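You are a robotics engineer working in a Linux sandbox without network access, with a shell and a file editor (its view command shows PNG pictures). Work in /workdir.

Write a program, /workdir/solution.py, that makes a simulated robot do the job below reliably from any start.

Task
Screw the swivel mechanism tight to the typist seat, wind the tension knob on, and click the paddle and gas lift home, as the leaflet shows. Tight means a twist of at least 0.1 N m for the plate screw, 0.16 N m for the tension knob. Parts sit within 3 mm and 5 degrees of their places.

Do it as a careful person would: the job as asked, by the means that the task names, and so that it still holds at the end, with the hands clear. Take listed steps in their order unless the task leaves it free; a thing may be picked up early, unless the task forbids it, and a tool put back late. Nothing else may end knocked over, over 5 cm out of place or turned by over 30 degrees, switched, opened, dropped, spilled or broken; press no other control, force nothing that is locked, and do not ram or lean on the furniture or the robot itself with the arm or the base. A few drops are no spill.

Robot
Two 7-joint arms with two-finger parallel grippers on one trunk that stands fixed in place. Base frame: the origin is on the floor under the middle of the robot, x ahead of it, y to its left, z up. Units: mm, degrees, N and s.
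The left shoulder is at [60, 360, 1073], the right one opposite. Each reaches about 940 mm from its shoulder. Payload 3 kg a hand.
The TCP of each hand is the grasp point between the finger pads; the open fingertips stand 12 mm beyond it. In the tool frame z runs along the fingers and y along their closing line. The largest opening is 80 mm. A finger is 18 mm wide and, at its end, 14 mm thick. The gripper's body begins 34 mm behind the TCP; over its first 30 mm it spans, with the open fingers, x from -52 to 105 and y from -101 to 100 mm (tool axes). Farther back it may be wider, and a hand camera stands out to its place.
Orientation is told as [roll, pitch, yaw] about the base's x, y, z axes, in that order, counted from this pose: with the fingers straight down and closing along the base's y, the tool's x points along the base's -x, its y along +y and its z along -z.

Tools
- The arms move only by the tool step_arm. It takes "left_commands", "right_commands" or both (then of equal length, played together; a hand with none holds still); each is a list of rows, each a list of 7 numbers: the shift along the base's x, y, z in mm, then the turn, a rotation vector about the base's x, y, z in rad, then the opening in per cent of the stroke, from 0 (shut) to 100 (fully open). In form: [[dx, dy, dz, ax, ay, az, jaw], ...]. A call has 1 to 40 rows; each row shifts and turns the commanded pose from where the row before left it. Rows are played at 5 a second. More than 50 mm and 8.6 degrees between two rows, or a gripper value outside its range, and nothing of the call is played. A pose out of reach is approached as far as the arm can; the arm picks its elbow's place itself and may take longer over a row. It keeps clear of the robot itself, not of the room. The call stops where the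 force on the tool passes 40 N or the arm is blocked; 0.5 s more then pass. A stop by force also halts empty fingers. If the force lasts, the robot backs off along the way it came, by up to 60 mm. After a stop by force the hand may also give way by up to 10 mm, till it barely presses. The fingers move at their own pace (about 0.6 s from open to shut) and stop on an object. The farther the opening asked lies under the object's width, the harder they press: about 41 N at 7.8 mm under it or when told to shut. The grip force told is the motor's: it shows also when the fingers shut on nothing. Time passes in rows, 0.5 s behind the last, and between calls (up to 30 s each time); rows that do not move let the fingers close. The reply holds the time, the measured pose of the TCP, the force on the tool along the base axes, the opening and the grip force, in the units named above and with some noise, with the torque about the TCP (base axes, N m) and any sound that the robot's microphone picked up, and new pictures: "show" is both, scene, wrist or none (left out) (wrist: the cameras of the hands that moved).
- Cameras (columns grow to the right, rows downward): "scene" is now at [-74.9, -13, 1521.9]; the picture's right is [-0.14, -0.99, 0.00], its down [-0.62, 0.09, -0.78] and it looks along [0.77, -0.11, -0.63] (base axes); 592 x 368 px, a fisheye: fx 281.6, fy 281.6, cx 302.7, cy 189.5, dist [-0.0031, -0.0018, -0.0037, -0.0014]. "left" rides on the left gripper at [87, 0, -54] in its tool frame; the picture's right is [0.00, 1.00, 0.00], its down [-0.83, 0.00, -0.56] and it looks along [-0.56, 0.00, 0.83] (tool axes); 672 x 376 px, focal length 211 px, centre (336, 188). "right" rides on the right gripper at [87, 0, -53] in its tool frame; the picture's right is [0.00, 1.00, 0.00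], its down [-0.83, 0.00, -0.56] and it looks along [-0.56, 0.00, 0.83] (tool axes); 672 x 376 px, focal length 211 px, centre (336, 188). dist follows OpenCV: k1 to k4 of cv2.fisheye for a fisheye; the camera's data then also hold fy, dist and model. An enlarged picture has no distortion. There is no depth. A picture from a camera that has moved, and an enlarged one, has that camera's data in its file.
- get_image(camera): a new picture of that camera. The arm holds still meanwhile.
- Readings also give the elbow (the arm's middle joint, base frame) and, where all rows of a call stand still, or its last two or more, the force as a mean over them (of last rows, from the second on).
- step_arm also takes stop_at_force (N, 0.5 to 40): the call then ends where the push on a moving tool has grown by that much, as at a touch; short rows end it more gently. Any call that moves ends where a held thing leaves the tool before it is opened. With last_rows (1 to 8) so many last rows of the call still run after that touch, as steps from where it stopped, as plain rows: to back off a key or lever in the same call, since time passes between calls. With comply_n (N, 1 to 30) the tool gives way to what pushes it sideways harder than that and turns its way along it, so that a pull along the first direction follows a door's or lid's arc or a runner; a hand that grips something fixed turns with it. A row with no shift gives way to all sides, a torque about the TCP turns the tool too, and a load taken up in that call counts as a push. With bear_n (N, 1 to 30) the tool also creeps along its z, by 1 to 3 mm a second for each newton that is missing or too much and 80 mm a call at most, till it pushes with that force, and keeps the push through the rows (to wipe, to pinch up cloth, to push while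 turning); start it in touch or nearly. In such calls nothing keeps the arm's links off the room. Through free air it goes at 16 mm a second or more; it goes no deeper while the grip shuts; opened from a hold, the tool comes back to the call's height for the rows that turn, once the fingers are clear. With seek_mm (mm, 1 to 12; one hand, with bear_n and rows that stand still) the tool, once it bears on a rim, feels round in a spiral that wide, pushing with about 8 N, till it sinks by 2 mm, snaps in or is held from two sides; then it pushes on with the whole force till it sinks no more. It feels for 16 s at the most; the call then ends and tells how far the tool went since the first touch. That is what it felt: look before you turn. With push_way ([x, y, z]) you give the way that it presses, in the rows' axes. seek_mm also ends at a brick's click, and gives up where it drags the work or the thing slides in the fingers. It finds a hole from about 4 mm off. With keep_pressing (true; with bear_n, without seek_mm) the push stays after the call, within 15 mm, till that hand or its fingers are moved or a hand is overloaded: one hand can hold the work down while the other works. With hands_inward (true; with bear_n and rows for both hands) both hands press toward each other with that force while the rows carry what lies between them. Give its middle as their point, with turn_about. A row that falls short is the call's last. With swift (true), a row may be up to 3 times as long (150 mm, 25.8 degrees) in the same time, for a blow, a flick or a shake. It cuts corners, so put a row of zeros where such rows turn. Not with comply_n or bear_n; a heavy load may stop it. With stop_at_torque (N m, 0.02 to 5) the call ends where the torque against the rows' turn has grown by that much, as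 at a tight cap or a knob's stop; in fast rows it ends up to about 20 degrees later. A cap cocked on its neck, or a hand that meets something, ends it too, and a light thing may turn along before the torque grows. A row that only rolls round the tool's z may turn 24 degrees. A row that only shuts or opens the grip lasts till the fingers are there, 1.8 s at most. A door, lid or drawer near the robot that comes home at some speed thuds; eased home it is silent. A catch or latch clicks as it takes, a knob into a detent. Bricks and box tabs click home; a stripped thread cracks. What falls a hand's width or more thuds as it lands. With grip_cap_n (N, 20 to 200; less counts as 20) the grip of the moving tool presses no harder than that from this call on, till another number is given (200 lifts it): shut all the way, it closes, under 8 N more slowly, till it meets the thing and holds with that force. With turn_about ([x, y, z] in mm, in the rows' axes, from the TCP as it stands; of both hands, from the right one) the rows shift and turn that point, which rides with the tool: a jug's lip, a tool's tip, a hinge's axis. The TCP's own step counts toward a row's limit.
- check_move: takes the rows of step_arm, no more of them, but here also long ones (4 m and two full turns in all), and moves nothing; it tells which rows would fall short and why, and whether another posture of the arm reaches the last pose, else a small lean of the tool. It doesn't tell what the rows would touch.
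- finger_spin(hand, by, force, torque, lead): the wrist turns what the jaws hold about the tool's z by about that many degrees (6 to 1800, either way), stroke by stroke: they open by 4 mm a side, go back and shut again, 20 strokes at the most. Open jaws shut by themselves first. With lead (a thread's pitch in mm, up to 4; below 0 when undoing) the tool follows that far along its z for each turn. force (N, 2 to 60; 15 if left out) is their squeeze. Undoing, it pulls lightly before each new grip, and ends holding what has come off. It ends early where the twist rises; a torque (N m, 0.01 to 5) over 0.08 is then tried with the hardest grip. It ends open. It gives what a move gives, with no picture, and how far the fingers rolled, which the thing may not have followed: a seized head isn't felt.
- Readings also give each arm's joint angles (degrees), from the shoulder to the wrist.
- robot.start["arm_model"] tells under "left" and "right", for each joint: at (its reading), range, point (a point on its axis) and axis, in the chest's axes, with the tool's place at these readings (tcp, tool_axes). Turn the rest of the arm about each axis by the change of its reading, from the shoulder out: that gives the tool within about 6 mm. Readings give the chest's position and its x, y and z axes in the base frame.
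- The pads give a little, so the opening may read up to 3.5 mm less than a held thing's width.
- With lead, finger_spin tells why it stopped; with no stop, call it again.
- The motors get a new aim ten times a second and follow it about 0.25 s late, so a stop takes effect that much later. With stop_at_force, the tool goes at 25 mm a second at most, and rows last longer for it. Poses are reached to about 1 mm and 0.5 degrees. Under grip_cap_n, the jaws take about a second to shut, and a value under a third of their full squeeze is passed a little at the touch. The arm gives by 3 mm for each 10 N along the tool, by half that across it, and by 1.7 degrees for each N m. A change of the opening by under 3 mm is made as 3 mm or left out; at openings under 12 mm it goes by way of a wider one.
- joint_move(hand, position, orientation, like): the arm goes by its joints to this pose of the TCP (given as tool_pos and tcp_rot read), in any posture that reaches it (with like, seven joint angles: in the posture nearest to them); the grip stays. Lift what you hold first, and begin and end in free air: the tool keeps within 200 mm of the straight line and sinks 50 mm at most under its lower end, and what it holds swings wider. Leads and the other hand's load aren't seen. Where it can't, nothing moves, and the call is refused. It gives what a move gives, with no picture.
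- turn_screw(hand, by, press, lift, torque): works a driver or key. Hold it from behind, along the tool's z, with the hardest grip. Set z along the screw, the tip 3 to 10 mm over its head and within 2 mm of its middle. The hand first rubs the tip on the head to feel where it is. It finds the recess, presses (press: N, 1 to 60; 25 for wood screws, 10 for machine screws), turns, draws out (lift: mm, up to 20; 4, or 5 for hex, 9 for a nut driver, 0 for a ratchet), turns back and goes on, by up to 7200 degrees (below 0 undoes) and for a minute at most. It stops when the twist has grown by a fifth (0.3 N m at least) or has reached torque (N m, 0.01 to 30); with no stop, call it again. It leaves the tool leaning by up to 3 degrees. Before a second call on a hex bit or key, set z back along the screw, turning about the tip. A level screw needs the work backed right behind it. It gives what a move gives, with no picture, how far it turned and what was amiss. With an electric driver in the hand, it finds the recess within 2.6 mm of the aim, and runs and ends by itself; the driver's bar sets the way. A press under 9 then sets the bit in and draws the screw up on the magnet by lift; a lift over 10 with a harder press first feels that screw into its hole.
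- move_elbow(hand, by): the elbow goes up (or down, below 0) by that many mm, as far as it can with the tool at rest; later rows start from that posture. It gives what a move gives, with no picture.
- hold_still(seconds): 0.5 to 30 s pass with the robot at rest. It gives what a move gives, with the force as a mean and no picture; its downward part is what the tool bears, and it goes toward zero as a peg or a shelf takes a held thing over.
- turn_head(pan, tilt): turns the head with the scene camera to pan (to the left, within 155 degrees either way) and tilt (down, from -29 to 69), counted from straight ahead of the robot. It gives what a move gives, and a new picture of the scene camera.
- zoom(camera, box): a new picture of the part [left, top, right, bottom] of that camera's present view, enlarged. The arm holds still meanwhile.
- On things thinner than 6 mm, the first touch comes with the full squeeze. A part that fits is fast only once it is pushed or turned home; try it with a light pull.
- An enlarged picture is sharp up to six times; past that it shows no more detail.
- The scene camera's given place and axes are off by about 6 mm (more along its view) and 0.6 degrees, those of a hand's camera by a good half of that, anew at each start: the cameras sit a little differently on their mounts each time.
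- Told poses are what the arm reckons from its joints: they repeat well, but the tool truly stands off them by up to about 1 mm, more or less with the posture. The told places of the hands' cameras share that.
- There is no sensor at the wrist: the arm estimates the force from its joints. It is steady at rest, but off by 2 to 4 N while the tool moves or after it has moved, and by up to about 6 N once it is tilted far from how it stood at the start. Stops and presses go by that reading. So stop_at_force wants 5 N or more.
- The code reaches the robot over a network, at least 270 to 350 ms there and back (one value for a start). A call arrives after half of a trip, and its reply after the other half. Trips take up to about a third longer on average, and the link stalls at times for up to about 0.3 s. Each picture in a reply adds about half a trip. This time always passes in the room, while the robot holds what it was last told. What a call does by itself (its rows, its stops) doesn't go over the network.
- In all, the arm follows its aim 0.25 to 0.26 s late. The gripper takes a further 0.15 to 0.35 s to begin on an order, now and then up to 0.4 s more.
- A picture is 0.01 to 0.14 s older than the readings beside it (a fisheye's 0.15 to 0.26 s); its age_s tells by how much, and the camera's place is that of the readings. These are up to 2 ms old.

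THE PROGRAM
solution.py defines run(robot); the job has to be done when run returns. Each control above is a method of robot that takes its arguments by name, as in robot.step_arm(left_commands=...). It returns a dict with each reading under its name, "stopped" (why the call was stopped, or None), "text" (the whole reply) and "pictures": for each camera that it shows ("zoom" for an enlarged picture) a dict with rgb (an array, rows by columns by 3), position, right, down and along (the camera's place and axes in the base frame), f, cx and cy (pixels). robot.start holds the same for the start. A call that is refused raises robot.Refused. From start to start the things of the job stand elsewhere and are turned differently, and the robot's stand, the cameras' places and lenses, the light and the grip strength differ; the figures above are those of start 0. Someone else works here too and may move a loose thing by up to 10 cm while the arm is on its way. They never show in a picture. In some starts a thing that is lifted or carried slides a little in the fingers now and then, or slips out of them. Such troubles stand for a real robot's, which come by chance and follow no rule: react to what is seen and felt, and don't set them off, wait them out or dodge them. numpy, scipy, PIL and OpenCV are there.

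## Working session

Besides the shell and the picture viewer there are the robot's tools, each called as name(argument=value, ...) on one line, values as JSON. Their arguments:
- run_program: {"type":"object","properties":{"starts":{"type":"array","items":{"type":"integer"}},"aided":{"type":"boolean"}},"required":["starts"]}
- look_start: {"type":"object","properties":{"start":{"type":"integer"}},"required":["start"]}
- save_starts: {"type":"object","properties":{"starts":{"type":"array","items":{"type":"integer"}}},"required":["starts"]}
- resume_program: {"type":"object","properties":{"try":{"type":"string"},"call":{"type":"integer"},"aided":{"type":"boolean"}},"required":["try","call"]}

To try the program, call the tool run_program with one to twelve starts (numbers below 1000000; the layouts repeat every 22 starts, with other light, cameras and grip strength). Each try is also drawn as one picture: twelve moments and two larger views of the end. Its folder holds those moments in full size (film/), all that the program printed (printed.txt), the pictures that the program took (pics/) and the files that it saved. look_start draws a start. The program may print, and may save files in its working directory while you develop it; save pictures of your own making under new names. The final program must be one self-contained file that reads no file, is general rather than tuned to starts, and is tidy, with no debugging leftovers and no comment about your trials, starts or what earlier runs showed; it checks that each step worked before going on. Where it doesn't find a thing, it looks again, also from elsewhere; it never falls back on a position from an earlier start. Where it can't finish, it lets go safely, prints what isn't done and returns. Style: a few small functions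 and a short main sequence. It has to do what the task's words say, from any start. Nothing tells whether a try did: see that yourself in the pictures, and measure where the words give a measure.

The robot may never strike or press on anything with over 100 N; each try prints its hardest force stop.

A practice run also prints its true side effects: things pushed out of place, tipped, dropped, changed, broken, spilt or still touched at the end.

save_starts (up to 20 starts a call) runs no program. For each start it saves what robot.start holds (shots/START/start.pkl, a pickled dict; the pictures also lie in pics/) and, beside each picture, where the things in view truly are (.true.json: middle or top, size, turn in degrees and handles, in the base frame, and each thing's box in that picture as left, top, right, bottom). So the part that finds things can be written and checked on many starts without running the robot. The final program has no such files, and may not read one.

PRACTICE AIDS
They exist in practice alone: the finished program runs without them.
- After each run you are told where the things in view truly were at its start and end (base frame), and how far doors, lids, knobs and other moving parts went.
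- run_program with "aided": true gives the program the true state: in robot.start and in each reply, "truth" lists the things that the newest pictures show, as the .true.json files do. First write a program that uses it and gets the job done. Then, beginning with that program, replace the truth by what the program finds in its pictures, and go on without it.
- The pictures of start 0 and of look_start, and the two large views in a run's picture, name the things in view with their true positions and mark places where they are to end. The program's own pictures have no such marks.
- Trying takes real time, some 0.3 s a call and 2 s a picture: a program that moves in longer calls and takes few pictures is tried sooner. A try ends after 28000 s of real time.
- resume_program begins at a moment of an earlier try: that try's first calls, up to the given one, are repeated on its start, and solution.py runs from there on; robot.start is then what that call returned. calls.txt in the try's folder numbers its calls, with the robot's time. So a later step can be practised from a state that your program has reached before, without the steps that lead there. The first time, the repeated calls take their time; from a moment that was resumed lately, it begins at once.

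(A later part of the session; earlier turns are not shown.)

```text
   #540 step_arm > the left tool went since the first touch: [-2.2, 0.4, -14.4] | stopped in row 8 (left hand): it sank and bears again, or is held from two sides; the commanded pose is now the measured one
   bear mate 8 [779.8 -16.  839.3] [-1.8 -1.1  1.2]
  mate paddle # 541 [ -1.7  -0.4 -14.8]
   bear fit_paddle 10 [779.9 -16.5 839.2] [-4.6  0.7  9.7]
   feel touch_top # 548 True [ 0.4  0.6 14.4] [-0.1 -0.4 -0.9]
  top paddle right -0.6 []
   bear press_home 15 [779.7 -15.6 854.3] [-6.4 -3.5 15.1]
   bear press_home 22 [779.7 -15.5 854.2] [-9.6 -5.1 22.6]
   bear press_home 30 [779.8 -15.4 854.1] [-13.4  -6.9  30.3]
   #553 step_arm > heard: snap | stopped in row 15 (right hand): the force on the tool passed its limit at 41 N (the readings are from after the stop); the commanded pose is now the measured one
   feel press_home # 553 True [0.7 0.  5.2] [ 0.7 -2.   3.8]
CHECKPOINT fit_paddle call 555 clock 1492.8
 inspect 557 mechanism True [654.9 -18.1 794.4] y2.0 []
seat right [654.9 -18.5 794.4] y1.7 []
 inspect 559 gas lift True [ 530.  -317.1  764.4] y120.3 []
 take right gas lift [ 530.7 -318.2  764.4] y120.3 lean [-6. -3.] cost 1.0 w 47.7 # 567
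   feel mate # 572 False [-0.   0.1  0.2] [ 1.1  2.9 -9.6]
  mate gas lift # 572 [ -0.3  -0.2 -17.9]
   bear sink_lift 10 [654.3   9.1 949.5] [-0.2  1.4  4.4]
 sunk [654.1   8.7 941.7] []
   feel touch_top # 580 True [ 1.7 -0.1 21.7] [-2.2  1.   3. ]
  top gas lift left 6.7 []
   bear press_home 15 [ 655.9    8.5 1033.8] [-1.4 -0.1 14.9]
   bear press_home 22 [ 656.3    8.4 1033.6] [-2.3 -0.1 23.2]
   #584 step_arm > heard: snap
   bear press_home 30 [ 655.7    8.1 1032.7] [-5.8 -0.6 29.7]
CHECKPOINT fit_lift call 587 clock 1578.7
The seat is assembled.

start 68: the program ran to its end; ended at 1744 s after 642 calls; force stops 1, the hardest at 40 N; side effects: none; picture: runs/058_start68/film.png
truly, at the start (base frame, mm): typist seat middle [707.0, -32.0, 767.0], turned -90.0 degrees; swivel mechanism middle [691.0, 297.0, 770.0], turned -117.0 degrees; plate screw middle [532.0, -314.0, 744.0], turned -173.0 degrees; plate screw middle [556.0, -402.0, 744.0], turned -104.0 degrees; plate screw middle [725.0, -293.0, 744.0], turned -81.0 degrees; tension knob middle [897.0, 355.0, 754.0], turned -65.0 degrees; lever paddle middle [898.0, 259.0, 750.0], turned -80.0 degrees; short gas lift middle [647.0, -422.0, 765.0], turned -125.0 degrees; electric cross screwdriver middle [805.0, -263.0, 899.0], turned -90.0 degrees; cross screwdriver middle [805.0, -348.0, 841.0], turned -90.0 degrees; way bar (green end pushed in: it drives in; red: o middle [800.0, -263.0, 848.0], slid to 5.0 (shut -5.0, open 5.0); electric cross screwdriver shaft middle [806.0, -263.0, 795.0], turned to -0.0 degrees (shut 0.0, open 360.0)
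truly, at the end (base frame, mm): typist seat middle [650.0, 37.0, 767.0], turned -97.0 degrees; swivel mechanism middle [647.0, 14.0, 825.0], turned -97.0 degrees; plate screw middle [599.0, 100.0, 793.0], turned -16.0 degrees; plate screw middle [699.0, -39.0, 793.0], turned 117.0 degrees; plate screw middle [586.0, -11.0, 793.0], turned 124.0 degrees; plate screw middle [716.0, 100.0, 793.0], turned -3.0 degrees; tension knob middle [609.0, 43.0, 856.0], turned 141.0 degrees; lever paddle middle [629.0, -116.0, 831.0], turned -97.0 degrees; short gas lift middle [677.0, 35.0, 923.0], turned -179.0 degrees
truly, parts that move: way bar (green end pushed in: it drives in; red: o slides from -5 (shut) to 5 (open) mm: 5 at the start, 5 to 5 on the way, 5 at the end; electric cross screwdriver shaft turns from 0 (shut) to 360 (open) degrees: -0 at the start, -8032.4 to -0 on the way, -8032.3 at the end
s rolled: 364.0 | strokes: 6 | stopped: the twist at the wrist rose to the torque asked for
   feel touch_top # 550 True [ 0.3 -1.1 15.3] [-3.1  1.1  3.4]
  top knob left 0.3 []
CHECKPOINT wind_knob call 553 clock 1510.5
 inspect 555 mechanism True [651.7  38.4 795.1] y-96.8 []
seat left [651.8  37.9 795.1] y-96.8 []
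 inspect 557 paddle True [893.5 290.1 740.1] y-169.9 []
 inspect 559 paddle True [893.4 290.  740.1] y-169.9 []
 take left paddle [893.1 290.1 740.1] y-169.2 lean [  5. -25.] cost 21.3 w 21.1 # 566
 carried True left paddle # 575
 inspect 577 paddle True [873.  291.4 740.1] y145.1 []
 take left paddle [873.8 290.7 740.1] y144.3 lean [ 20. -14.] cost 10.3 w 18.1 # 584
   shape tab 586 [-1.3 -0.2  0. ] [0.94, 0.49]
   feel mate # 592 True [-0.   0.3 20. ] [-2.8  0.7  0.6]
   #593 step_arm > the left tool went since the first touch: [-0.3, 0.3, -12.6] | stopped in row 8 (left hand): it sank and bears again, or is held from two sides; the commanded pose is now the measured one
   bear mate 8 [633.2 -84.4 837.8] [-2.9  0.2  2.3]
  mate paddle # 594 [ -0.6   0.4 -17.7]
   bear fit_paddle 10 [633.5 -84.4 837.6] [-5.4  3.  10.7]
   feel touch_top # 601 True [-0.4  0.1 17. ] [ 0.7  1.6 -1.6]
  top paddle right 2.0 []
   bear press_home 15 [633.  -84.3 854.6] [-4.9  0.7 14. ]
   #604 step_arm > heard: snap
   bear press_home 22 [633.  -84.6 853.5] [-8.4 -3.  22.8]
CHECKPOINT fit_paddle call 607 clock 1639.7
 inspect 609 mechanism True [649.9  36.5 794.6] y-96.8 []
seat right [650.1  36.  794.6] y-96.8 []
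 inspect 611 gas lift True [ 634.9 -438.4  764.6] y-125.0 []
 take right gas lift [ 634.9 -439.   764.6] y-125.0 lean [-0.  0.] cost 0.0 w 48.1 # 618
   feel mate # 624 True [ 0.5 -0.2 20.8] [ 1.3  5.  -8.2]
   #625 step_arm > the right tool went since the first touch: [-2.2, 2.2, -28.2] | stopped in row 8 (right hand): it sank and bears again, or is held from two sides; the commanded pose is now the measured one
   bear mate 8 [676.1  35.9 951.4] [ 3.6  5.2 -4.8]
  mate gas lift # 626 [ -1.3   2.5 -25.1]
   bear sink_lift 10 [676.6  35.5 951.1] [1.3 4.  3.9]
 sunk [675.8  35.8 945.2] []
   feel touch_top # 634 True [ 0.3 -0.1 18.2] [-1.6 -1.5  2.2]
  top gas lift left 3.2 []
   bear press_home 15 [ 677.1   35.5 1034. ] [-2.   1.7 14.9]
   bear press_home 22 [ 677.9   35.7 1033.8] [-2.3  1.4 22.2]
   #638 step_arm > heard: snap
   bear press_home 30 [ 677.8   35.4 1032.7] [-7.3  3.7 29.4]
CHECKPOINT fit_lift call 641 clock 1737.7
The seat is assembled.

start 69: the program ran to its end; ended at 1598 s after 584 calls; force stops 0; side effects: none; picture: runs/058_start69/film.png
truly, at the start (base frame, mm): typist seat middle [768.0, -82.0, 767.0], turned -94.0 degrees; swivel mechanism middle [678.0, 225.0, 770.0], turned -172.0 degrees; plate screw middle [539.0, -375.0, 744.0], turned -49.0 degrees; plate screw middle [567.0, -521.0, 744.0], turned -149.0 degrees; plate screw middle [714.0, -480.0, 744.0], turned -130.0 degrees; tension knob middle [847.0, 159.0, 754.0], turned -132.0 degrees; lever paddle middle [895.0, 248.0, 750.0], turned -10.0 degrees; short gas lift middle [718.0, -408.0, 837.0], turned -176.0 degrees; electric cross screwdriver middle [805.0, -362.0, 899.0], turned -90.0 degrees; cross screwdriver middle [805.0, -447.0, 841.0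], turned -90.0 degrees; way bar (green end pushed in: it drives in; red: o middle [800.0, -362.0, 848.0], slid to 5.0 (shut -5.0, open 5.0); electric cross screwdriver shaft middle [806.0, -362.0, 795.0], turned to -0.0 degrees (shut 0.0, open 360.0)
truly, at the end (base frame, mm): typist seat middle [651.0, -83.0, 767.0], turned -96.0 degrees; swivel mechanism middle [650.0, -107.0, 825.0], turned -96.0 degrees; plate screw middle [588.0, -132.0, 793.0], turned 76.0 degrees; plate screw middle [702.0, -158.0, 793.0], turned -33.0 degrees; plate screw middle [716.0, -19.0, 793.0], turned 128.0 degrees; tension knob middle [611.0, -79.0, 855.0], turned 148.0 degrees; lever paddle middle [635.0, -237.0, 831.0], turned -96.0 degrees; short gas lift middle [679.0, -85.0, 923.0], turned -175.0 degrees; stool castor middle [597.0, 537.0, 782.0], turned -90.0 degrees
truly, parts that move: way bar (green end pushed in: it drives in; red: o slides from -5 (shut) to 5 (open) mm: 5 at the start, 5 to 5 on the way, 5 at the end; electric cross screwdriver shaft turns from 0 (shut) to 360 (open) degrees: -0 at the start, -7761.5 to -0 on the way, -7761.5 at the end
d: 1020.0 | strokes: 7
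   #489 finger_spin > fingers rolled: 900.0 | strokes: 6
   #490 finger_spin > fingers rolled: 235.0 | strokes: 5 | stopped: the twist at the wrist rose to the torque asked for
   feel touch_top # 495 True [-0.3  0.1 15.5] [-2.5  2.2  2.9]
  top knob right 0.5 []
CHECKPOINT wind_knob call 498 clock 1386.0
 inspect 500 mechanism True [651.4 -82.6 794.9] y-95.4 []
seat right [651.  -82.6 794.9] y-95.7 []
 inspect 503 paddle True [865.7 254.2 740.6] y-100.1 []
 inspect 505 paddle True [865.8 254.1 740.6] y-100.1 []
 take left paddle [866.5 254.3 740.6] y-100.0 lean [ -3. -15.] cost 7.0 w 17.4 # 512
   shape tab 514 [1.4 0.4 0. ] [0.61, 0.44]
   feel mate # 523 True [-0.5 -0.3 18.7] [-3.1  1.  -1.3]
  mate paddle # 523 [-0.6 -0.2 -6.2]
   bear fit_paddle 10 [ 638.6 -207.1  839.9] [-5.9 -1.9  9.5]
   feel touch_top # 530 True [ 0.1 -0.5 13.9] [-1.9  0.9  2.2]
  top paddle right -1.1 []
   bear press_home 15 [ 638.9 -207.   854.5] [-2.6 -0.8 15.5]
   bear press_home 22 [ 639.  -207.   854.4] [-4.5 -1.8 22.3]
   #534 step_arm > heard: snap
   bear press_home 30 [ 638.5 -207.   853.4] [-11.9  -5.5  31.6]
CHECKPOINT fit_paddle call 537 clock 1483.2
 inspect 539 mechanism True [652.  -82.7 794.9] y-95.3 []
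seat right [651.6 -82.7 794.9] y-95.7 []
 inspect 541 gas lift True [ 718.2 -408.6  855.9] y-0.0 []
   #548 step_arm > stopped in row 6 (right hand): the held thing left the tool; the commanded pose is now the measured one
TROUBLE # 548 follow < move < take < pick < fetch < sink_lift < fit_lift
fit_lift: the right hand was stopped: stopped in row 6 (right hand): the held thing left the tool; the commanded pose is now the measured one
 RECOVERED # 552
 inspect 554 mechanism True [652.2 -83.5 794.9] y-95.4 []
seat right [651.8 -83.5 794.9] y-95.8 []
 inspect 556 gas lift True [ 718.  -408.3  855.9] y0.0 []
 take right gas lift [ 718.  -406.2  855.9] y-0.0 lean [0. 0.] cost 0.6 w 46.4 # 565
   feel mate # 569 False [-0.4  0.1 -0.1] [-2.   0.4 -5. ]
  mate gas lift # 569 [ -0.4  -0.4 -18.2]
   bear sink_lift 10 [ 679.4  -86.2 1004.7] [-2.6  2.5  3.2]
 sunk [679.2 -86.2 942.9] []
   feel touch_top # 576 True [ 0.2 -0.5 20.6] [-3.2  1.2  1.3]
  top gas lift right 5.6 []
   bear press_home 15 [ 679.8  -86.8 1033.9] [-3.   1.3 15.4]
   bear press_home 22 [ 680.1  -86.7 1033.8] [-2.5  1.6 22.7]
   #580 step_arm > heard: snap
   bear press_home 30 [ 680.1  -86.7 1032.5] [-5.1  1.  29. ]
CHECKPOINT fit_lift call 583 clock 1592.4
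The seat is assembled.

start 70: the program ran to its end; ended at 1824 s after 655 calls; force stops 1, the hardest at 40 N; side effects: none; picture: runs/058_start70/film.png
truly, at the start (base frame, mm): typist seat middle [718.0, 70.0, 767.0], turned -89.0 degrees; swivel mechanism middle [677.0, 403.0, 770.0], turned 45.0 degrees; plate screw middle [718.0, -317.0, 744.0], turned -177.0 degrees; plate screw middle [553.0, -229.0, 744.0], turned 162.0 degrees; plate screw middle [726.0, -282.0, 744.0], turned -96.0 degrees; plate screw middle [739.0, -189.0, 744.0], turned 79.0 degrees; tension knob middle [845.0, 315.0, 754.0], turned -85.0 degrees; lever paddle middle [904.0, 393.0, 750.0], turned -159.0 degrees; short gas lift middle [605.0, -359.0, 765.0], turned 121.0 degrees; electric cross screwdriver middle [805.0, -213.0, 899.0], turned -90.0 degrees; cross screwdriver middle [805.0, -298.0, 841.0], turned -90.0 degrees; way bar (green end pushed in: it drives in; red: o middle [800.0, -213.0, 848.0], slid to 5.0 (shut -5.0, open 5.0); electric cross screwdriver shaft middle [806.0, -213.0, 795.0], turned to -0.0 degrees (shut 0.0, open 360.0)
truly, at the end (base frame, mm): typist seat middle [649.0, 65.0, 767.0], turned -90.0 degrees; swivel mechanism middle [649.0, 42.0, 825.0], turned -91.0 degrees; plate screw middle [707.0, 135.0, 793.0], turned 24.0 degrees; plate screw middle [591.0, 122.0, 793.0], turned 20.0 degrees; plate screw middle [590.0, 10.0, 793.0], turned -34.0 degrees; plate screw middle [706.0, -5.0, 793.0], turned 170.0 degrees; tension knob middle [607.0, 67.0, 855.0], turned -55.0 degrees; lever paddle middle [645.0, -89.0, 831.0], turned -91.0 degrees; short gas lift middle [676.0, 66.0, 923.0], turned -167.0 degrees
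truly, parts that move: way bar (green end pushed in: it drives in; red: o slides from -5 (shut) to 5 (open) mm: 5 at the start, 5 to 5 on the way, 5 at the end; electric cross screwdriver shaft turns from 0 (shut) to 360 (open) degrees: -0 at the start, -35210.3 to -0 on the way, -35210.2 at the end
True [651.1  66.4 794.4] y-90.6 []
seat left [651.1  65.9 794.4] y-90.5 []
 inspect 549 knob True [844.  314.2 739.4] y0.0 []
 inspect 551 knob True [844.2 314.2 739.4] y0.0 []
 take left knob [844.  315.3 739.4] y0.0 lean [0. 0.] cost 0.0 w 39.8 # 558
   shape circle 560 [-1.5  0.   0. ] [0.74, 0.28]
   feel mate # 563 True [0.7 0.2 9. ] [2.3 0.8 1.7]
  mate knob # 563 [ 0.7  0.1 -5.8]
   #564 finger_spin > fingers rolled: 1100.0 | strokes: 7
   #565 finger_spin > fingers rolled: 900.0 | strokes: 6
   #566 finger_spin > fingers rolled: 135.0 | strokes: 3 | stopped: the twist at the wrist rose to the torque asked for
   feel touch_top # 570 True [ 0.5  0.3 15.5] [-0.4  0.3  1.5]
  top knob left 0.5 []
CHECKPOINT wind_knob call 573 clock 1600.6
 inspect 575 mechanism True [648.9  66.2 794.4] y-90.6 []
seat left [648.9  65.7 794.4] y-90.5 []
 inspect 577 paddle True [931.8 403.4 739.4] y111.4 []
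 inspect 579 paddle True [931.7 403.6 739.4] y111.3 []
 take left paddle [932.3 403.9 739.4] y111.1 lean [ 13. -33.] cost 13.7 w 17.9 # 587
 carried True left paddle # 595
 inspect 597 paddle True [912.4 403.1 739.4] y111.7 []
 take left paddle [911.5 403.  739.4] y111.4 lean [  9. -23.] cost 10.3 w 17.9 # 604
   shape tab 606 [-0.6 -0.3  0. ] [0.68, 0.49]
   feel mate # 610 True [0.2 0.2 9.5] [-1.3 -0.3  1.8]
  mate paddle # 610 [  0.4   0.1 -15.5]
   bear fit_paddle 10 [645.9 -58.5 839. ] [-2.3  2.5 10.8]
   feel touch_top # 617 True [ 1.4  0.5 15.7] [-3.1 -1.1  4.4]
  top paddle right 0.7 []
   bear press_home 15 [647.2 -58.  855. ] [-3.7 -1.1 14.6]
   bear press_home 22 [647.3 -57.9 854.8] [-6.4 -2.5 21.9]
   #621 step_arm > heard: snap
   bear press_home 30 [647.1 -58.1 854. ] [-9.4 -6.1 29.8]
CHECKPOINT fit_paddle call 624 clock 1727.4
 inspect 626 mechanism True [649.7  67.  795.3] y-90.7 []
seat right [649.7  66.5 795.3] y-90.6 []
 inspect 628 gas lift True [ 588.7 -366.3  765.3] y-154.2 []
 take right gas lift [ 587.9 -367.1  765.3] y-154.4 lean [0. 0.] cost 0.0 w 47.9 # 635
   feel mate # 640 False [0.4 0.3 0.4] [ 0.9  1.4 -4.1]
  mate gas lift # 640 [  1.1   0.6 -17.5]
   bear sink_lift 10 [678.1  66.8 952.3] [2.2 2.7 2.8]
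 sunk [677.1  67.1 947.4] []
   feel touch_top # 648 True [ 0.1  0.2 15.6] [-1.4  0.8  2. ]
  top gas lift left 0.6 []
   bear press_home 15 [ 677.8   67.  1033.3] [-1.3  1.4 15.2]
   #651 step_arm > heard: snap
   bear press_home 22 [ 677.9   67.3 1032.5] [-3.4  2.5 20.7]
CHECKPOINT fit_lift call 654 clock 1817.7
The seat is assembled.

start 71: the program ran to its end; ended at 2110 s after 758 calls; force stops 0; side effects: ts lift on the floor; picture: runs/058_start71/film.png
truly, at the start (base frame, mm): typist seat middle [731.0, 10.0, 767.0], turned -90.0 degrees; swivel mechanism middle [675.0, 309.0, 770.0], turned 88.0 degrees; plate screw middle [533.0, -99.0, 744.0], turned -14.0 degrees; plate screw middle [550.0, -60.0, 744.0], turned 91.0 degrees; plate screw middle [649.0, -421.0, 744.0], turned -150.0 degrees; plate screw middle [726.0, -279.0, 744.0], turned 167.0 degrees; tension knob middle [801.0, 301.0, 754.0], turned -42.0 degrees; lever paddle middle [884.0, 331.0, 750.0], turned -180.0 degrees; short gas lift middle [548.0, -404.0, 765.0], turned 89.0 degrees; electric cross screwdriver middle [805.0, -262.0, 899.0], turned -90.0 degrees; way bar (green end pushed in: it drives in; red: o middle [800.0, -262.0, 848.0], slid to 5.0 (shut -5.0, open 5.0); cross screwdriver middle [805.0, -347.0, 841.0], turned -90.0 degrees; electric cross screwdriver shaft middle [806.0, -262.0, 795.0], turned to -0.0 degrees (shut 0.0, open 360.0)
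truly, at the end (base frame, mm): typist seat middle [655.0, 7.0, 767.0], turned -92.0 degrees; swivel mechanism middle [654.0, -17.0, 825.0], turned -92.0 degrees; plate screw middle [594.0, -46.0, 793.0], turned 105.0 degrees; plate screw middle [599.0, 66.0, 793.0], turned 8.0 degrees; plate screw middle [716.0, 75.0, 793.0], turned 6.0 degrees; tension knob middle [613.0, 9.0, 855.0], turned -70.0 degrees; lever paddle middle [646.0, -148.0, 831.0], turned -92.0 degrees; short gas lift middle [307.0, -261.0, 25.0], turned 109.0 degrees
truly, parts that move: way bar (green end pushed in: it drives in; red: o slides from -5 (shut) to 5 (open) mm: 5 at the start, 5 to 5 on the way, 5 at the end; electric cross screwdriver shaft turns from 0 (shut) to 360 (open) degrees: -0 at the start, -8345.4 to -0 on the way, -8345.4 at the end
1 gas lift False [ 561.9 -353.9  855.4] []
 inspect 645 gas lift False [ 600.9 -332.9  855.4] []
 inspect 647 gas lift False [ 742.9 -420.9  764.4] []
 inspect 649 gas lift False [ 764.9 -322.9  764.4] []
 inspect 651 gas lift True [ 588.5 -426.9  764.4] y-178.4 []
TROUBLE # 656 close_on < take < pick < fetch < sink_lift < fit_lift
fit_lift: the fingers missed the gas lift
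 RECOVERED # 659
 inspect 661 mechanism True [654.4   7.5 794.4] y-92.0 []
seat right [654.3   8.1 794.4] y-92.0 []
 inspect 663 gas lift True [ 587.4 -426.3  764.4] y-179.4 []
TROUBLE # 668 close_on < take < pick < fetch < sink_lift < fit_lift
fit_lift: the fingers missed the gas lift
 RECOVERED # 671
 inspect 673 mechanism True [654.7   7.5 794.4] y-92.1 []
seat right [654.6   8.  794.4] y-92.0 []
 inspect 675 gas lift True [ 586.6 -427.5  764.4] y-179.5 []
TROUBLE # 680 close_on < take < pick < fetch < sink_lift < fit_lift
fit_lift: the fingers missed the gas lift
 RECOVERED # 683
 inspect 685 mechanism True [654.9   7.3 794.4] y-92.2 []
seat right [654.8   7.9 794.4] y-92.2 []
 inspect 691 gas lift False [ 571.3 -424.3  764.4] []
 inspect 695 gas lift False [ 640.3 -201.3  764.4] []
 inspect 697 gas lift False [ 600.3 -201.3  764.4] []
 inspect 701 gas lift False [ 614.3 -381.3  855.4] []
 inspect 703 gas lift True [ 608.8 -389.2  855.4] y-179.0 []
 inspect 708 gas lift True [ 591.7 -425.1  764.4] y-178.5 []
TROUBLE # 708 take < pick < fetch < sink_lift < fit_lift
fit_lift: the gas lift is no longer where it was
 RECOVERED # 711
 inspect 713 mechanism True [654.6   7.4 794.4] y-92.2 []
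seat right [654.6   7.9 794.4] y-92.1 []
 inspect 716 gas lift True [ 586.4 -426.8  764.4] y-179.1 []
TROUBLE # 721 close_on < take < pick < fetch < sink_lift < fit_lift
fit_lift: the fingers missed the gas lift
 RECOVERED # 724
 inspect 726 mechanism True [654.5   7.3 794.4] y-92.2 []
seat right [654.5   7.8 794.4] y-92.1 []
 inspect 729 gas lift True [ 587.5 -427.   764.4] y-179.3 []
TROUBLE # 734 close_on < take < pick < fetch < sink_lift < fit_lift
fit_lift: the fingers missed the gas lift
   #739 joint_move > 
 RECOVERED # 739
 inspect 741 mechanism True [654.4   7.5 794.4] y-92.3 []
seat right [654.3   8.1 794.4] y-92.2 []
 inspect 743 gas lift True [ 602.6 -385.9  818.4] y0.7 []
 carried False right gas lift # 751
TROUBLE # 755 close_on < drag_by_rod < <genexpr> < draw_out < fetch < sink_lift < fit_lift
fit_lift: the fingers missed the gas lift
 RECOVERED # 758
Not done: click the gas lift home

start 72: the program ran to its end; ended at 1535 s after 578 calls; force stops 1, the hardest at 40 N; side effects: none; picture: runs/058_start72/film.png
truly, at the start (base frame, mm): typist seat middle [764.0, 83.0, 767.0], turned -92.0 degrees; swivel mechanism middle [618.0, 398.0, 770.0], turned -85.0 degrees; plate screw middle [554.0, -315.0, 744.0], turned -130.0 degrees; plate screw middle [536.0, -192.0, 744.0], turned -97.0 degrees; plate screw middle [565.0, -100.0, 744.0], turned -56.0 degrees; plate screw middle [554.0, 26.0, 744.0], turned -68.0 degrees; tension knob middle [875.0, 314.0, 754.0], turned -144.0 degrees; lever paddle middle [901.0, 463.0, 750.0], turned 154.0 degrees; short gas lift middle [672.0, -252.0, 765.0], turned -84.0 degrees; electric cross screwdriver middle [805.0, -163.0, 899.0], turned -90.0 degrees; cross screwdriver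 middle [805.0, -248.0, 841.0], turned -90.0 degrees; way bar (green end pushed in: it drives in; red: o middle [800.0, -163.0, 848.0], slid to 5.0 (shut -5.0, open 5.0); electric cross screwdriver shaft middle [806.0, -163.0, 795.0], turned to -0.0 degrees (shut 0.0, open 360.0)
truly, at the end (base frame, mm): typist seat middle [656.0, 81.0, 767.0], turned -94.0 degrees; swivel mechanism middle [654.0, 57.0, 825.0], turned -94.0 degrees; plate screw middle [709.0, 7.0, 793.0], turned 9.0 degrees; plate screw middle [602.0, 141.0, 793.0], turned -26.0 degrees; plate screw middle [594.0, 30.0, 793.0], turned -52.0 degrees; plate screw middle [719.0, 147.0, 793.0], turned 4.0 degrees; tension knob middle [614.0, 84.0, 855.0], turned -129.0 degrees; lever paddle middle [643.0, -74.0, 831.0], turned -93.0 degrees; short gas lift middle [683.0, 79.0, 923.0], turned 135.0 degrees
truly, parts that move: way bar (green end pushed in: it drives in; red: o slides from -5 (shut) to 5 (open) mm: 5 at the start, 5 to 5 on the way, 5 at the end; electric cross screwdriver shaft turns from 0 (shut) to 360 (open) degrees: -0 at the start, -7875 to -0 on the way, -7875 at the end
ake left knob [833.3 335.3 740.5] y-45.0 lean [-0.  0.] cost 0.0 w 39.8 # 475
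   shape circle 477 [-0.2  0.4  0. ] [0.77, 0.33]
   feel mate # 483 True [ 0.2 -0.  10. ] [ 1.4 -1.3  0. ]
  mate knob # 483 [ 0.3 -0.  -5. ]
   #484 finger_spin > fingers rolled: 1110.0 | strokes: 7
   #485 finger_spin > fingers rolled: 890.0 | strokes: 6
   #486 finger_spin > fingers rolled: 135.0 | strokes: 3 | stopped: the twist at the wrist rose to the torque asked for
   feel touch_top # 490 True [ 0.4  0.  15.4] [ 0.9 -0.2  1.2]
  top knob left 0.4 []
CHECKPOINT wind_knob call 493 clock 1305.9
 inspect 495 mechanism True [656.1  80.6 795.5] y-93.9 []
seat left [655.7  81.4 795.5] y-94.0 []
 inspect 497 paddle True [928.1 450.1 740.5] y64.5 []
 inspect 499 paddle True [928.2 450.1 740.5] y64.5 []
 take left paddle [930.  450.2 740.5] y64.6 lean [-11. -23.] cost 20.5 w 39.8 # 506
 carried True left paddle # 516
 inspect 518 paddle True [907.6 450.9 740.5] y109.6 []
 take left paddle [907.3 450.7 740.5] y109.7 lean [  8. -24.] cost 10.3 w 17.9 # 525
   shape tab 527 [-0.8 -0.7  0. ] [0.5, 0.45]
   feel mate # 529 True [ 0.6 -0.2  9.1] [ 0.6 -1.2  1.9]
  mate paddle # 529 [  0.6  -0.2 -15.7]
   bear fit_paddle 10 [645.5 -44.3 840.1] [ 0.4 -0.9 10. ]
   feel touch_top # 536 True [ 0.5  0.1 14.4] [0.  0.6 0.8]
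  top paddle right -0.6 []
   bear press_home 15 [646.7 -44.4 854.6] [-2.2 -1.9 14.3]
   bear press_home 22 [646.7 -44.3 854.5] [-4.9 -3.9 21.9]
   bear press_home 30 [646.7 -44.3 854.3] [-7.6 -5.8 29.8]
   #541 step_arm > heard: snap | stopped in row 16 (right hand): the force on the tool passed its limit at 40 N (the readings are from after the stop); the commanded pose is now the measured one
   feel press_home # 541 True [1.2 0.2 5.5] [ 0.1 -0.7  3.4]
CHECKPOINT fit_paddle call 543 clock 1436.3
 inspect 545 mechanism True [656.7  80.  795.1] y-94.1 []
seat right [656.2  80.7 795.1] y-94.2 []
 inspect 547 gas lift True [ 674.3 -269.9  765.1] y-84.0 []
 take right gas lift [ 675.2 -271.7  765.1] y-84.6 lean [  8. -15.] cost 10.0 w 47.8 # 555
   feel mate # 564 False [ 0.1  0.1 -0.4] [ 0.7  0.3 -6.3]
  mate gas lift # 564 [  0.1   0.  -18.4]
   bear sink_lift 10 [684.   78.5 962.1] [-1.5 -0.5  3.8]
 sunk [684.1  78.6 945.7] []
   feel touch_top # 572 True [ 0.8  0.6 18.2] [ 0.1 -0.8  0.4]
  top gas lift left 3.2 []
   #574 step_arm > heard: snap
   bear press_home 15 [ 685.1   78.6 1033.2] [ 0.1 -0.5 14. ]
CHECKPOINT fit_lift call 577 clock 1528.9
The seat is assembled.

start 74: the program ran to its end; ended at 1652 s after 601 calls; force stops 0; side effects: none; picture: runs/058_start74/film.png
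truly, at the start (base frame, mm): typist seat middle [740.0, 69.0, 767.0], turned -84.0 degrees; swivel mechanism middle [628.0, 405.0, 770.0], turned 145.0 degrees; plate screw middle [555.0, -230.0, 744.0], turned -107.0 degrees; plate screw middle [743.0, -211.0, 744.0], turned 159.0 degrees; plate screw middle [533.0, -78.0, 744.0], turned -153.0 degrees; plate screw middle [726.0, -284.0, 744.0], turned 38.0 degrees; tension knob middle [877.0, 347.0, 754.0], turned 40.0 degrees; lever paddle middle [897.0, 431.0, 750.0], turned -10.0 degrees; short gas lift middle [583.0, -361.0, 765.0], turned -140.0 degrees; electric cross screwdriver middle [805.0, -212.0, 899.0], turned -90.0 degrees; cross screwdriver middle [805.0, -297.0, 841.0], turned -90.0 degrees; way bar (green end pushed in: it drives in; red: o middle [800.0, -212.0, 848.0], slid to 5.0 (shut -5.0, open 5.0); electric cross screwdriver shaft middle [806.0, -212.0, 795.0], turned to -0.0 degrees (shut 0.0, open 360.0)
truly, at the end (base frame, mm): typist seat middle [650.0, 72.0, 767.0], turned -85.0 degrees; swivel mechanism middle [652.0, 48.0, 825.0], turned -85.0 degrees; plate screw middle [587.0, 122.0, 793.0], turned -52.0 degrees; plate screw middle [714.0, 8.0, 793.0], turned 22.0 degrees; plate screw middle [597.0, 11.0, 793.0], turned -24.0 degrees; plate screw middle [701.0, 147.0, 793.0], turned -40.0 degrees; tension knob middle [608.0, 68.0, 855.0], turned 77.0 degrees; lever paddle middle [662.0, -83.0, 831.0], turned -84.0 degrees; short gas lift middle [676.0, 75.0, 923.0], turned -158.0 degrees
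truly, parts that move: way bar (green end pushed in: it drives in; red: o slides from -5 (shut) to 5 (open) mm: 5 at the start, 5 to 5 on the way, 5 at the end; electric cross screwdriver shaft turns from 0 (shut) to 360 (open) degrees: -0 at the start, -17473.2 to -0 on the way, -17473.2 at the end
51.   71.7 795. ] y-84.6 []
seat left [651.2  71.2 795. ] y-84.7 []
 inspect 492 knob True [877.  346.9 740. ] y0.0 []
 inspect 494 knob True [877.4 345.6 740. ] y0.0 []
 take left knob [877.5 346.4 740. ] y-0.0 lean [ -0. -15.] cost 7.5 w 39.8 # 501
 carried True left knob # 508
 inspect 510 knob True [837.5 344.6 740. ] y-0.0 []
 take left knob [836.9 345.4 740. ] y-0.0 lean [-0.  0.] cost 0.0 w 39.6 # 517
   shape circle 519 [-0.7  0.4  0. ] [0.78, 0.29]
   feel mate # 526 True [-0.   0.4  8.8] [0.9 0.5 1.6]
  mate knob # 526 [-0.1  0.5 -6.2]
   #527 finger_spin > fingers rolled: 1110.0 | strokes: 7
   #528 finger_spin > fingers rolled: 900.0 | strokes: 6
   #529 finger_spin > fingers rolled: 129.0 | strokes: 3 | stopped: the twist at the wrist rose to the torque asked for
   feel touch_top # 533 True [ 0.5  0.8 15.2] [ 1.  -0.5  2.7]
  top knob left 0.2 []
CHECKPOINT wind_knob call 536 clock 1466.3
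 inspect 538 mechanism True [649.4  71.4 795. ] y-84.6 []
seat left [649.6  70.9 795. ] y-84.7 []
 inspect 540 paddle True [866.3 435.6 740. ] y-100.2 []
 inspect 542 paddle True [866.2 436.  740. ] y-100.2 []
 take left paddle [866.6 436.  740. ] y-100.0 lean [ -3. -15.] cost 7.0 w 17.5 # 549
   shape tab 551 [-0.4  0.9  0. ] [0.85, 0.44]
   feel mate # 555 True [ 0.3 -0.4 10.2] [-0.2 -0.2  3. ]
  mate paddle # 555 [  0.2  -0.4 -14.8]
   bear fit_paddle 10 [659.4 -52.9 839.6] [ 0.3 -0.1  9.4]
   feel touch_top # 562 True [ 0.8  1.  14.3] [-0.7 -0.8  2.2]
  top paddle right -0.7 []
   bear press_home 15 [660.  -51.2 855.3] [-5.1 -4.  14.2]
   bear press_home 22 [660.  -51.1 855.2] [-7.6 -5.5 21.7]
   #566 step_arm > heard: snap
   bear press_home 30 [659.9 -51.3 854.2] [-10.8  -6.8  31.3]
CHECKPOINT fit_paddle call 569 clock 1556.0
 inspect 571 mechanism True [650.9  72.9 795.9] y-84.6 []
seat right [651.1  72.3 795.9] y-84.7 []
 inspect 573 gas lift True [ 595.6 -375.7  765.9] y-52.8 []
 take right gas lift [ 596.7 -376.   765.9] y-52.8 lean [0. 0.] cost 0.0 w 48.1 # 581
   feel mate # 586 False [ 0.2 -0.1  0.6] [ 0.3 -1.3 -6.4]
  mate gas lift # 586 [  1.   -0.3 -17.3]
   bear sink_lift 10 [677.8  75.9 952.5] [-2.2 -4.3  3.1]
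 sunk [677.8  75.9 945.4] []
   feel touch_top # 594 True [-0.4 -1.1 17.9] [1.2 0.1 2.2]
  top gas lift left 2.9 []
   bear press_home 15 [ 678.3   74.4 1033.7] [ 0.2 -0.2 15.4]
   #597 step_arm > heard: snap
   bear press_home 22 [ 677.8   74.7 1032.8] [-3.6  2.9 22.4]
CHECKPOINT fit_lift call 600 clock 1646.4
The seat is assembled.

start 75: the program ran to its end; ended at 1684 s after 628 calls; force stops 0; side effects: none; picture: runs/058_start75/film.png
truly, at the start (base frame, mm): typist seat middle [752.0, 130.0, 767.0], turned 87.0 degrees; swivel mechanism middle [672.0, 450.0, 770.0], turned -2.0 degrees; plate screw middle [565.0, -295.0, 744.0], turned 76.0 degrees; plate screw middle [648.0, -80.0, 744.0], turned 93.0 degrees; plate screw middle [557.0, -166.0, 744.0], turned 176.0 degrees; plate screw middle [547.0, -245.0, 744.0], turned 158.0 degrees; tension knob middle [900.0, 351.0, 754.0], turned -94.0 degrees; lever paddle middle [904.0, 460.0, 750.0], turned 81.0 degrees; short gas lift middle [687.0, -305.0, 765.0], turned -116.0 degrees; cross screwdriver middle [805.0, -248.0, 841.0], turned -90.0 degrees; electric cross screwdriver middle [805.0, -163.0, 899.0], turned -90.0 degrees; way bar (green end pushed in: it drives in; red: o middle [800.0, -163.0, 848.0], slid to 5.0 (shut -5.0, open 5.0); electric cross screwdriver shaft middle [806.0, -163.0, 795.0], turned to -0.0 degrees (shut 0.0, open 360.0); arm pad middle [776.0, -630.0, 754.0], turned -90.0 degrees
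truly, at the end (base frame, mm): typist seat middle [647.0, 74.0, 767.0], turned 86.0 degrees; swivel mechanism middle [649.0, 98.0, 825.0], turned 87.0 degrees; plate screw middle [708.0, 126.0, 793.0], turned -4.0 degrees; plate screw middle [593.0, 147.0, 793.0], turned 16.0 degrees; plate screw middle [585.0, 8.0, 793.0], turned -26.0 degrees; tension knob middle [689.0, 72.0, 855.0], turned -5.0 degrees; lever paddle middle [658.0, 229.0, 831.0], turned 87.0 degrees; short gas lift middle [620.0, 76.0, 923.0], turned 151.0 degrees
truly, parts that move: way bar (green end pushed in: it drives in; red: o slides from -5 (shut) to 5 (open) mm: 5 at the start, 5 to 5 on the way, 5 at the end; electric cross screwdriver shaft turns from 0 (shut) to 360 (open) degrees: -0 at the start, -8144.5 to -0 on the way, -8144.5 at the end
518 paddle True [880.1 428.  739.7] y34.7 []
 take left paddle [880.8 428.1 739.7] y34.5 lean [-21. -14.] cost 10.3 w 17.6 # 525
   shape tab 527 None []
   shape tab 529 None [0.35, 0.33]
   shape tab 531 None [0.25, 0.25]
   shape tab 533 [-1.   2.2  0. ] [0.75, 0.63]
   feel mate # 538 True [-0.5  0.4 23.8] [-0.4 -2.2  1.4]
   #539 step_arm > the left tool went since the first touch: [-0.1, -3.2, -14.4] | stopped in row 8 (left hand): it sank and bears again, or is held from two sides; the commanded pose is now the measured one
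   bear mate 8 [656.  196.6 839.5] [ 0.4 -2.4  0.9]
  mate paddle # 540 [ -0.4  -2.8 -15.6]
   bear fit_paddle 10 [656.1 196.7 839.3] [-4.2 -1.1 11.6]
   feel touch_top # 546 True [ 0.9 -0.6 15.1] [-1.3 -3.   1. ]
  top paddle left 0.1 []
   bear press_home 15 [657.2 196.8 854.5] [-8.  -0.9 16.3]
   bear press_home 22 [657.3 196.8 854.4] [-10.3  -0.2  22.2]
   #550 step_arm > heard: snap
   bear press_home 30 [657.1 196.6 853.4] [-13.2   0.6  29.8]
CHECKPOINT fit_paddle call 553 clock 1462.5
 inspect 556 mechanism True [647.   73.3 794.8] y86.4 []
seat right [646.7  72.8 794.8] y86.4 []
 inspect 558 gas lift True [ 677.2 -322.6  764.8] y-116.7 []
 take right gas lift [ 677.4 -322.7  764.8] y-116.7 lean [-0.  0.] cost 0.0 w 48.2 # 566
   feel mate # 571 True [ 0.5 -0.  19.4] [ 0.6  3.9 -5.3]
   #572 step_arm > the right tool went since the first touch: [6.5, -1.0, -0.3]
   bear mate 8 [627.3  74.5 980.8] [ 0.8  5.2 -2.6]
   #574 step_arm > the right tool went since the first touch: [5.8, 1.0, 0.2]
   bear mate 8 [633.   75.2 980.8] [-0.3  3.1 -0.9]
  mate gas lift # 575 [13.2 -0.7  0.9]
TROUBLE # 575 mate < mate < sink_lift < fit_lift
fit_lift: the gas lift did not go into its place
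 RECOVERED # 591
 inspect 593 mechanism True [646.4  73.6 794.8] y86.4 []
seat right [646.1  73.2 794.8] y86.3 []
 inspect 595 gas lift True [ 679.9 -323.5  764.8] y-117.5 []
 take right gas lift [ 681.2 -321.3  764.8] y-117.5 lean [-6.  3.] cost 2.7 w 48.2 # 602
   feel mate # 613 False [-0.1  0.6 -0.5] [ 1.9  4.6 -6.6]
  mate gas lift # 613 [ -0.4   1.3 -18.4]
   bear sink_lift 10 [621.9  75.2 949.6] [-3.2  4.4  3.4]
 sunk [619.2  76.5 944.6] []
   feel touch_top # 621 True [ 1.2  0.4 18.4] [-1.4 -3.   2.6]
  top gas lift left 3.4 []
   bear press_home 15 [ 620.4   77.2 1033.4] [-1.9 -2.6 14.3]
   #624 step_arm > heard: snap
   bear press_home 22 [ 620.    77.3 1032.4] [-5.   0.1 22.4]
CHECKPOINT fit_lift call 627 clock 1678.8
The seat is assembled.

start 76: the program ran to its end; ended at 1427 s after 526 calls; force stops 0; side effects: none; picture: runs/058_start76/film.png
truly, at the start (base frame, mm): typist seat middle [712.0, 141.0, 767.0], turned -92.0 degrees; swivel mechanism middle [717.0, 454.0, 770.0], turned -96.0 degrees; plate screw middle [680.0, -199.0, 744.0], turned 59.0 degrees; plate screw middle [569.0, -81.0, 744.0], turned -149.0 degrees; plate screw middle [520.0, -197.0, 744.0], turned -174.0 degrees; plate screw middle [539.0, -155.0, 744.0], turned -58.0 degrees; tension knob middle [945.0, 364.0, 754.0], turned -154.0 degrees; lever paddle middle [921.0, 464.0, 750.0], turned -139.0 degrees; short gas lift middle [566.0, -311.0, 765.0], turned -49.0 degrees; electric cross screwdriver middle [805.0, -163.0, 899.0], turned -90.0 degrees; cross screwdriver middle [805.0, -248.0, 841.0], turned -90.0 degrees; way bar (green end pushed in: it drives in; red: o middle [800.0, -163.0, 848.0], slid to 5.0 (shut -5.0, open 5.0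); electric cross screwdriver shaft middle [806.0, -163.0, 795.0], turned to -0.0 degrees (shut 0.0, open 360.0)
truly, at the end (base frame, mm): typist seat middle [657.0, 75.0, 767.0], turned -89.0 degrees; swivel mechanism middle [658.0, 52.0, 825.0], turned -89.0 degrees; plate screw middle [713.0, 147.0, 793.0], turned 17.0 degrees; plate screw middle [716.0, 7.0, 793.0], turned 16.0 degrees; plate screw middle [597.0, 130.0, 793.0], turned 2.0 degrees; plate screw middle [600.0, 18.0, 793.0], turned -40.0 degrees; tension knob middle [1001.0, 435.0, 754.0], turned -166.0 degrees; lever paddle middle [921.0, 464.0, 750.0], turned -139.0 degrees; short gas lift middle [566.0, -311.0, 765.0], turned -49.0 degrees
truly, parts that move: way bar (green end pushed in: it drives in; red: o slides from -5 (shut) to 5 (open) mm: 5 at the start, 5 to 5 on the way, 5 at the end; electric cross screwdriver shaft turns from 0 (shut) to 360 (open) degrees: -0 at the start, -17261.5 to -0 on the way, -17261.5 at the end
True [999.8 435.5 739.6] y0.0 []
 carried False left knob # 458
TROUBLE # 458 fetch < bring_over < wind_knob
wind_knob: no hand finds a way to bring the knob to its place
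 RECOVERED # 461
 inspect 463 mechanism True [657.5  76.  794.6] y-88.3 []
seat left [656.6  75.7 794.6] y-88.3 []
 inspect 465 knob True [1000.7  435.1  739.6] y0.0 []
   #468 joint_move > 
 inspect 470 knob True [1000.1  435.2  739.6] y0.0 []
 carried False left knob # 470
TROUBLE # 470 fetch < bring_over < wind_knob
wind_knob: no hand finds a way to bring the knob to its place
 RECOVERED # 473
 inspect 475 mechanism True [657.5  75.9 794.6] y-88.4 []
seat left [656.6  75.6 794.6] y-88.3 []
 inspect 477 knob True [1001.3  435.5  739.6] y0.0 []
 inspect 479 knob True [1000.6  434.3  739.6] y0.0 []
 carried False left knob # 479
TROUBLE # 479 fetch < bring_over < wind_knob
wind_knob: no hand finds a way to bring the knob to its place
 RECOVERED # 482
 inspect 484 mechanism True [657.9  75.9 794.6] y-88.4 []
seat left [657.   75.6 794.6] y-88.3 []
 inspect 487 knob True [1001.3  434.9  739.6] y0.0 []
 inspect 489 knob True [1001.4  435.4  739.6] y0.0 []
 carried False left knob # 489
TROUBLE # 489 fetch < bring_over < wind_knob
wind_knob: no hand finds a way to bring the knob to its place
 RECOVERED # 492
 inspect 494 mechanism True [657.1  75.8 794.6] y-88.3 []
seat left [656.3  75.5 794.6] y-88.2 []
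 inspect 497 knob True [1000.7  434.9  739.6] y0.0 []
   #500 joint_move > 
 inspect 502 knob True [1000.   435.1  739.6] y0.0 []
 carried False left knob # 502
TROUBLE # 502 fetch < bring_over < wind_knob
wind_knob: no hand finds a way to bring the knob to its place
 RECOVERED # 505
 inspect 507 mechanism True [657.5  76.1 794.6] y-88.4 []
seat left [656.6  75.9 794.6] y-88.4 []
 inspect 509 knob True [1000.   435.1  739.6] y0.0 []
 inspect 511 knob True [1001.3  435.3  739.6] y0.0 []
 carried False left knob # 511
TROUBLE # 511 fetch < bring_over < wind_knob
wind_knob: no hand finds a way to bring the knob to its place
 RECOVERED # 514
 inspect 516 mechanism True [657.8  75.6 794.6] y-88.4 []
seat left [657.   75.3 794.6] y-88.4 []
 inspect 518 knob True [1000.9  434.3  739.6] y0.0 []
   #521 joint_move > 
 inspect 523 knob True [999.9 434.4 739.6] y0.0 []
 carried False left knob # 523
TROUBLE # 523 fetch < bring_over < wind_knob
wind_knob: no hand finds a way to bring the knob to its place
 RECOVERED # 526
Not done: wind the tension knob on; click the paddle home; click the gas lift home

start 77: the program ran to its end; ended at 1845 s after 651 calls; force stops 0; side effects: none; picture: runs/058_start77/film.png
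truly, at the start (base frame, mm): typist seat middle [758.0, -1.0, 767.0], turned 179.0 degrees; swivel mechanism middle [645.0, 359.0, 770.0], turned -104.0 degrees; plate screw middle [523.0, -161.0, 744.0], turned -140.0 degrees; plate screw middle [742.0, -190.0, 744.0], turned -174.0 degrees; plate screw middle [571.0, -403.0, 744.0], turned -58.0 degrees; plate screw middle [683.0, -295.0, 744.0], turned -168.0 degrees; tension knob middle [853.0, 244.0, 754.0], turned 52.0 degrees; lever paddle middle [902.0, 380.0, 750.0], turned 149.0 degrees; short gas lift middle [689.0, -383.0, 765.0], turned -114.0 degrees; electric cross screwdriver middle [805.0, -263.0, 899.0], turned -90.0 degrees; cross screwdriver middle [805.0, -348.0, 841.0], turned -90.0 degrees; way bar (green end pushed in: it drives in; red: o middle [800.0, -263.0, 848.0], slid to 5.0 (shut -5.0, open 5.0)
truly, at the end (base frame, mm): typist seat middle [647.0, 31.0, 767.0], turned 175.0 degrees; swivel mechanism middle [624.0, 33.0, 825.0], turned 176.0 degrees; plate screw middle [708.0, 84.0, 793.0], turned -7.0 degrees; plate screw middle [573.0, -21.0, 793.0], turned 155.0 degrees; plate screw middle [597.0, 93.0, 793.0], turned 13.0 degrees; tension knob middle [651.0, 73.0, 855.0], turned -51.0 degrees; lever paddle middle [493.0, 46.0, 831.0], turned 176.0 degrees; short gas lift middle [646.0, 5.0, 923.0], turned 165.0 degrees
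truly, parts that move: way bar (green end pushed in: it drives in; red: o slides from -5 (shut) to 5 (open) mm: 5 at the start, 5 to 5 on the way, 5 at the end; electric cross screwdriver shaft turns from 0 (shut) to 360 (open) degrees: -0 at the start, -17254.2 to -0 on the way, -17254.1 at the end
er_spin > fingers rolled: 1030.0 | strokes: 7
   #547 finger_spin > fingers rolled: 890.0 | strokes: 6
   #548 finger_spin > fingers rolled: 364.0 | strokes: 6 | stopped: the twist at the wrist rose to the torque asked for
   feel touch_top # 552 True [-0.1 -0.4 15.4] [0.1 0.2 1.4]
  top knob left 0.4 []
CHECKPOINT wind_knob call 555 clock 1601.6
 inspect 557 mechanism True [647.6  29.4 794.9] y175.3 []
seat left [647.4  28.6 794.9] y175.1 []
 inspect 559 paddle True [928.3 362.  739.9] y58.9 []
 inspect 561 paddle True [928.2 362.  739.9] y59.0 []
 take left paddle [929.4 361.4 739.9] y59.0 lean [-13. -21.] cost 20.5 w 39.7 # 568
 carried True left paddle # 577
 inspect 579 paddle True [907.8 361.9 739.9] y59.8 []
 take left paddle [908.3 362.3 739.9] y59.8 lean [-12. -22.] cost 10.3 w 17.7 # 586
   shape tab 588 None []
   shape tab 590 None [0.22, 0.22]
   shape tab 592 None []
   shape tab 594 [-3.6  1.   0. ] [0.65, 0.61]
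   feel mate # 602 True [-0.3  0.5 23.8] [-0.9  2.  -0.1]
   #603 step_arm > the left tool went since the first touch: [4.4, 0.1, -14.4] | stopped in row 8 (left hand): it sank and bears again, or is held from two sides; the commanded pose is now the measured one
   bear mate 8 [524.7  43.  839.8] [-0.1 -1.7  2.4]
  mate paddle # 604 [  4.2   0.4 -15.5]
   bear fit_paddle 10 [525.2  42.7 839.7] [-1.4  0.6 10.1]
   feel touch_top # 610 True [-0.4 -0.4 15. ] [ 2.   0.5 -0.3]
  top paddle left 0.0 []
   bear press_home 15 [524.2  42.3 854.6] [-3.3  3.9 14. ]
   bear press_home 22 [524.3  42.2 854.6] [-5.8  5.5 21.4]
   #614 step_arm > heard: snap
   bear press_home 30 [523.8  42.8 853.5] [-8.   7.  29.9]
CHECKPOINT fit_paddle call 617 clock 1740.3
 inspect 620 mechanism True [648.1  31.8 794.7] y175.3 []
seat right [647.8  31.  794.7] y175.0 []
 inspect 622 gas lift True [ 681.  -400.3  764.7] y-114.7 []
 take right gas lift [ 680.7 -400.6  764.7] y-114.6 lean [0. 0.] cost 5.0 w 47.9 # 630
   feel mate # 635 False [ 0.   0.4 -0.2] [-0.3  2.9 -5.2]
  mate gas lift # 635 [  0.2   0.5 -18.1]
   bear sink_lift 10 [647.5   5.  961.8] [-1.1  1.9  4.5]
 sunk [646.4   5.8 945.6] []
   feel touch_top # 643 True [ 1.7 -0.5 17.7] [2.1 1.  1.4]
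  top gas lift left 2.7 []
   bear press_home 15 [ 648.6    5.4 1033.7] [ 0.9  1.  14.7]
   bear press_home 22 [ 649.3    4.5 1033.5] [ 1.5 -0.9 21.6]
   #647 step_arm > heard: snap
   bear press_home 30 [ 649.     4.8 1032.8] [-1.3  1.4 29. ]
CHECKPOINT fit_lift call 650 clock 1838.7
The seat is assembled.
```

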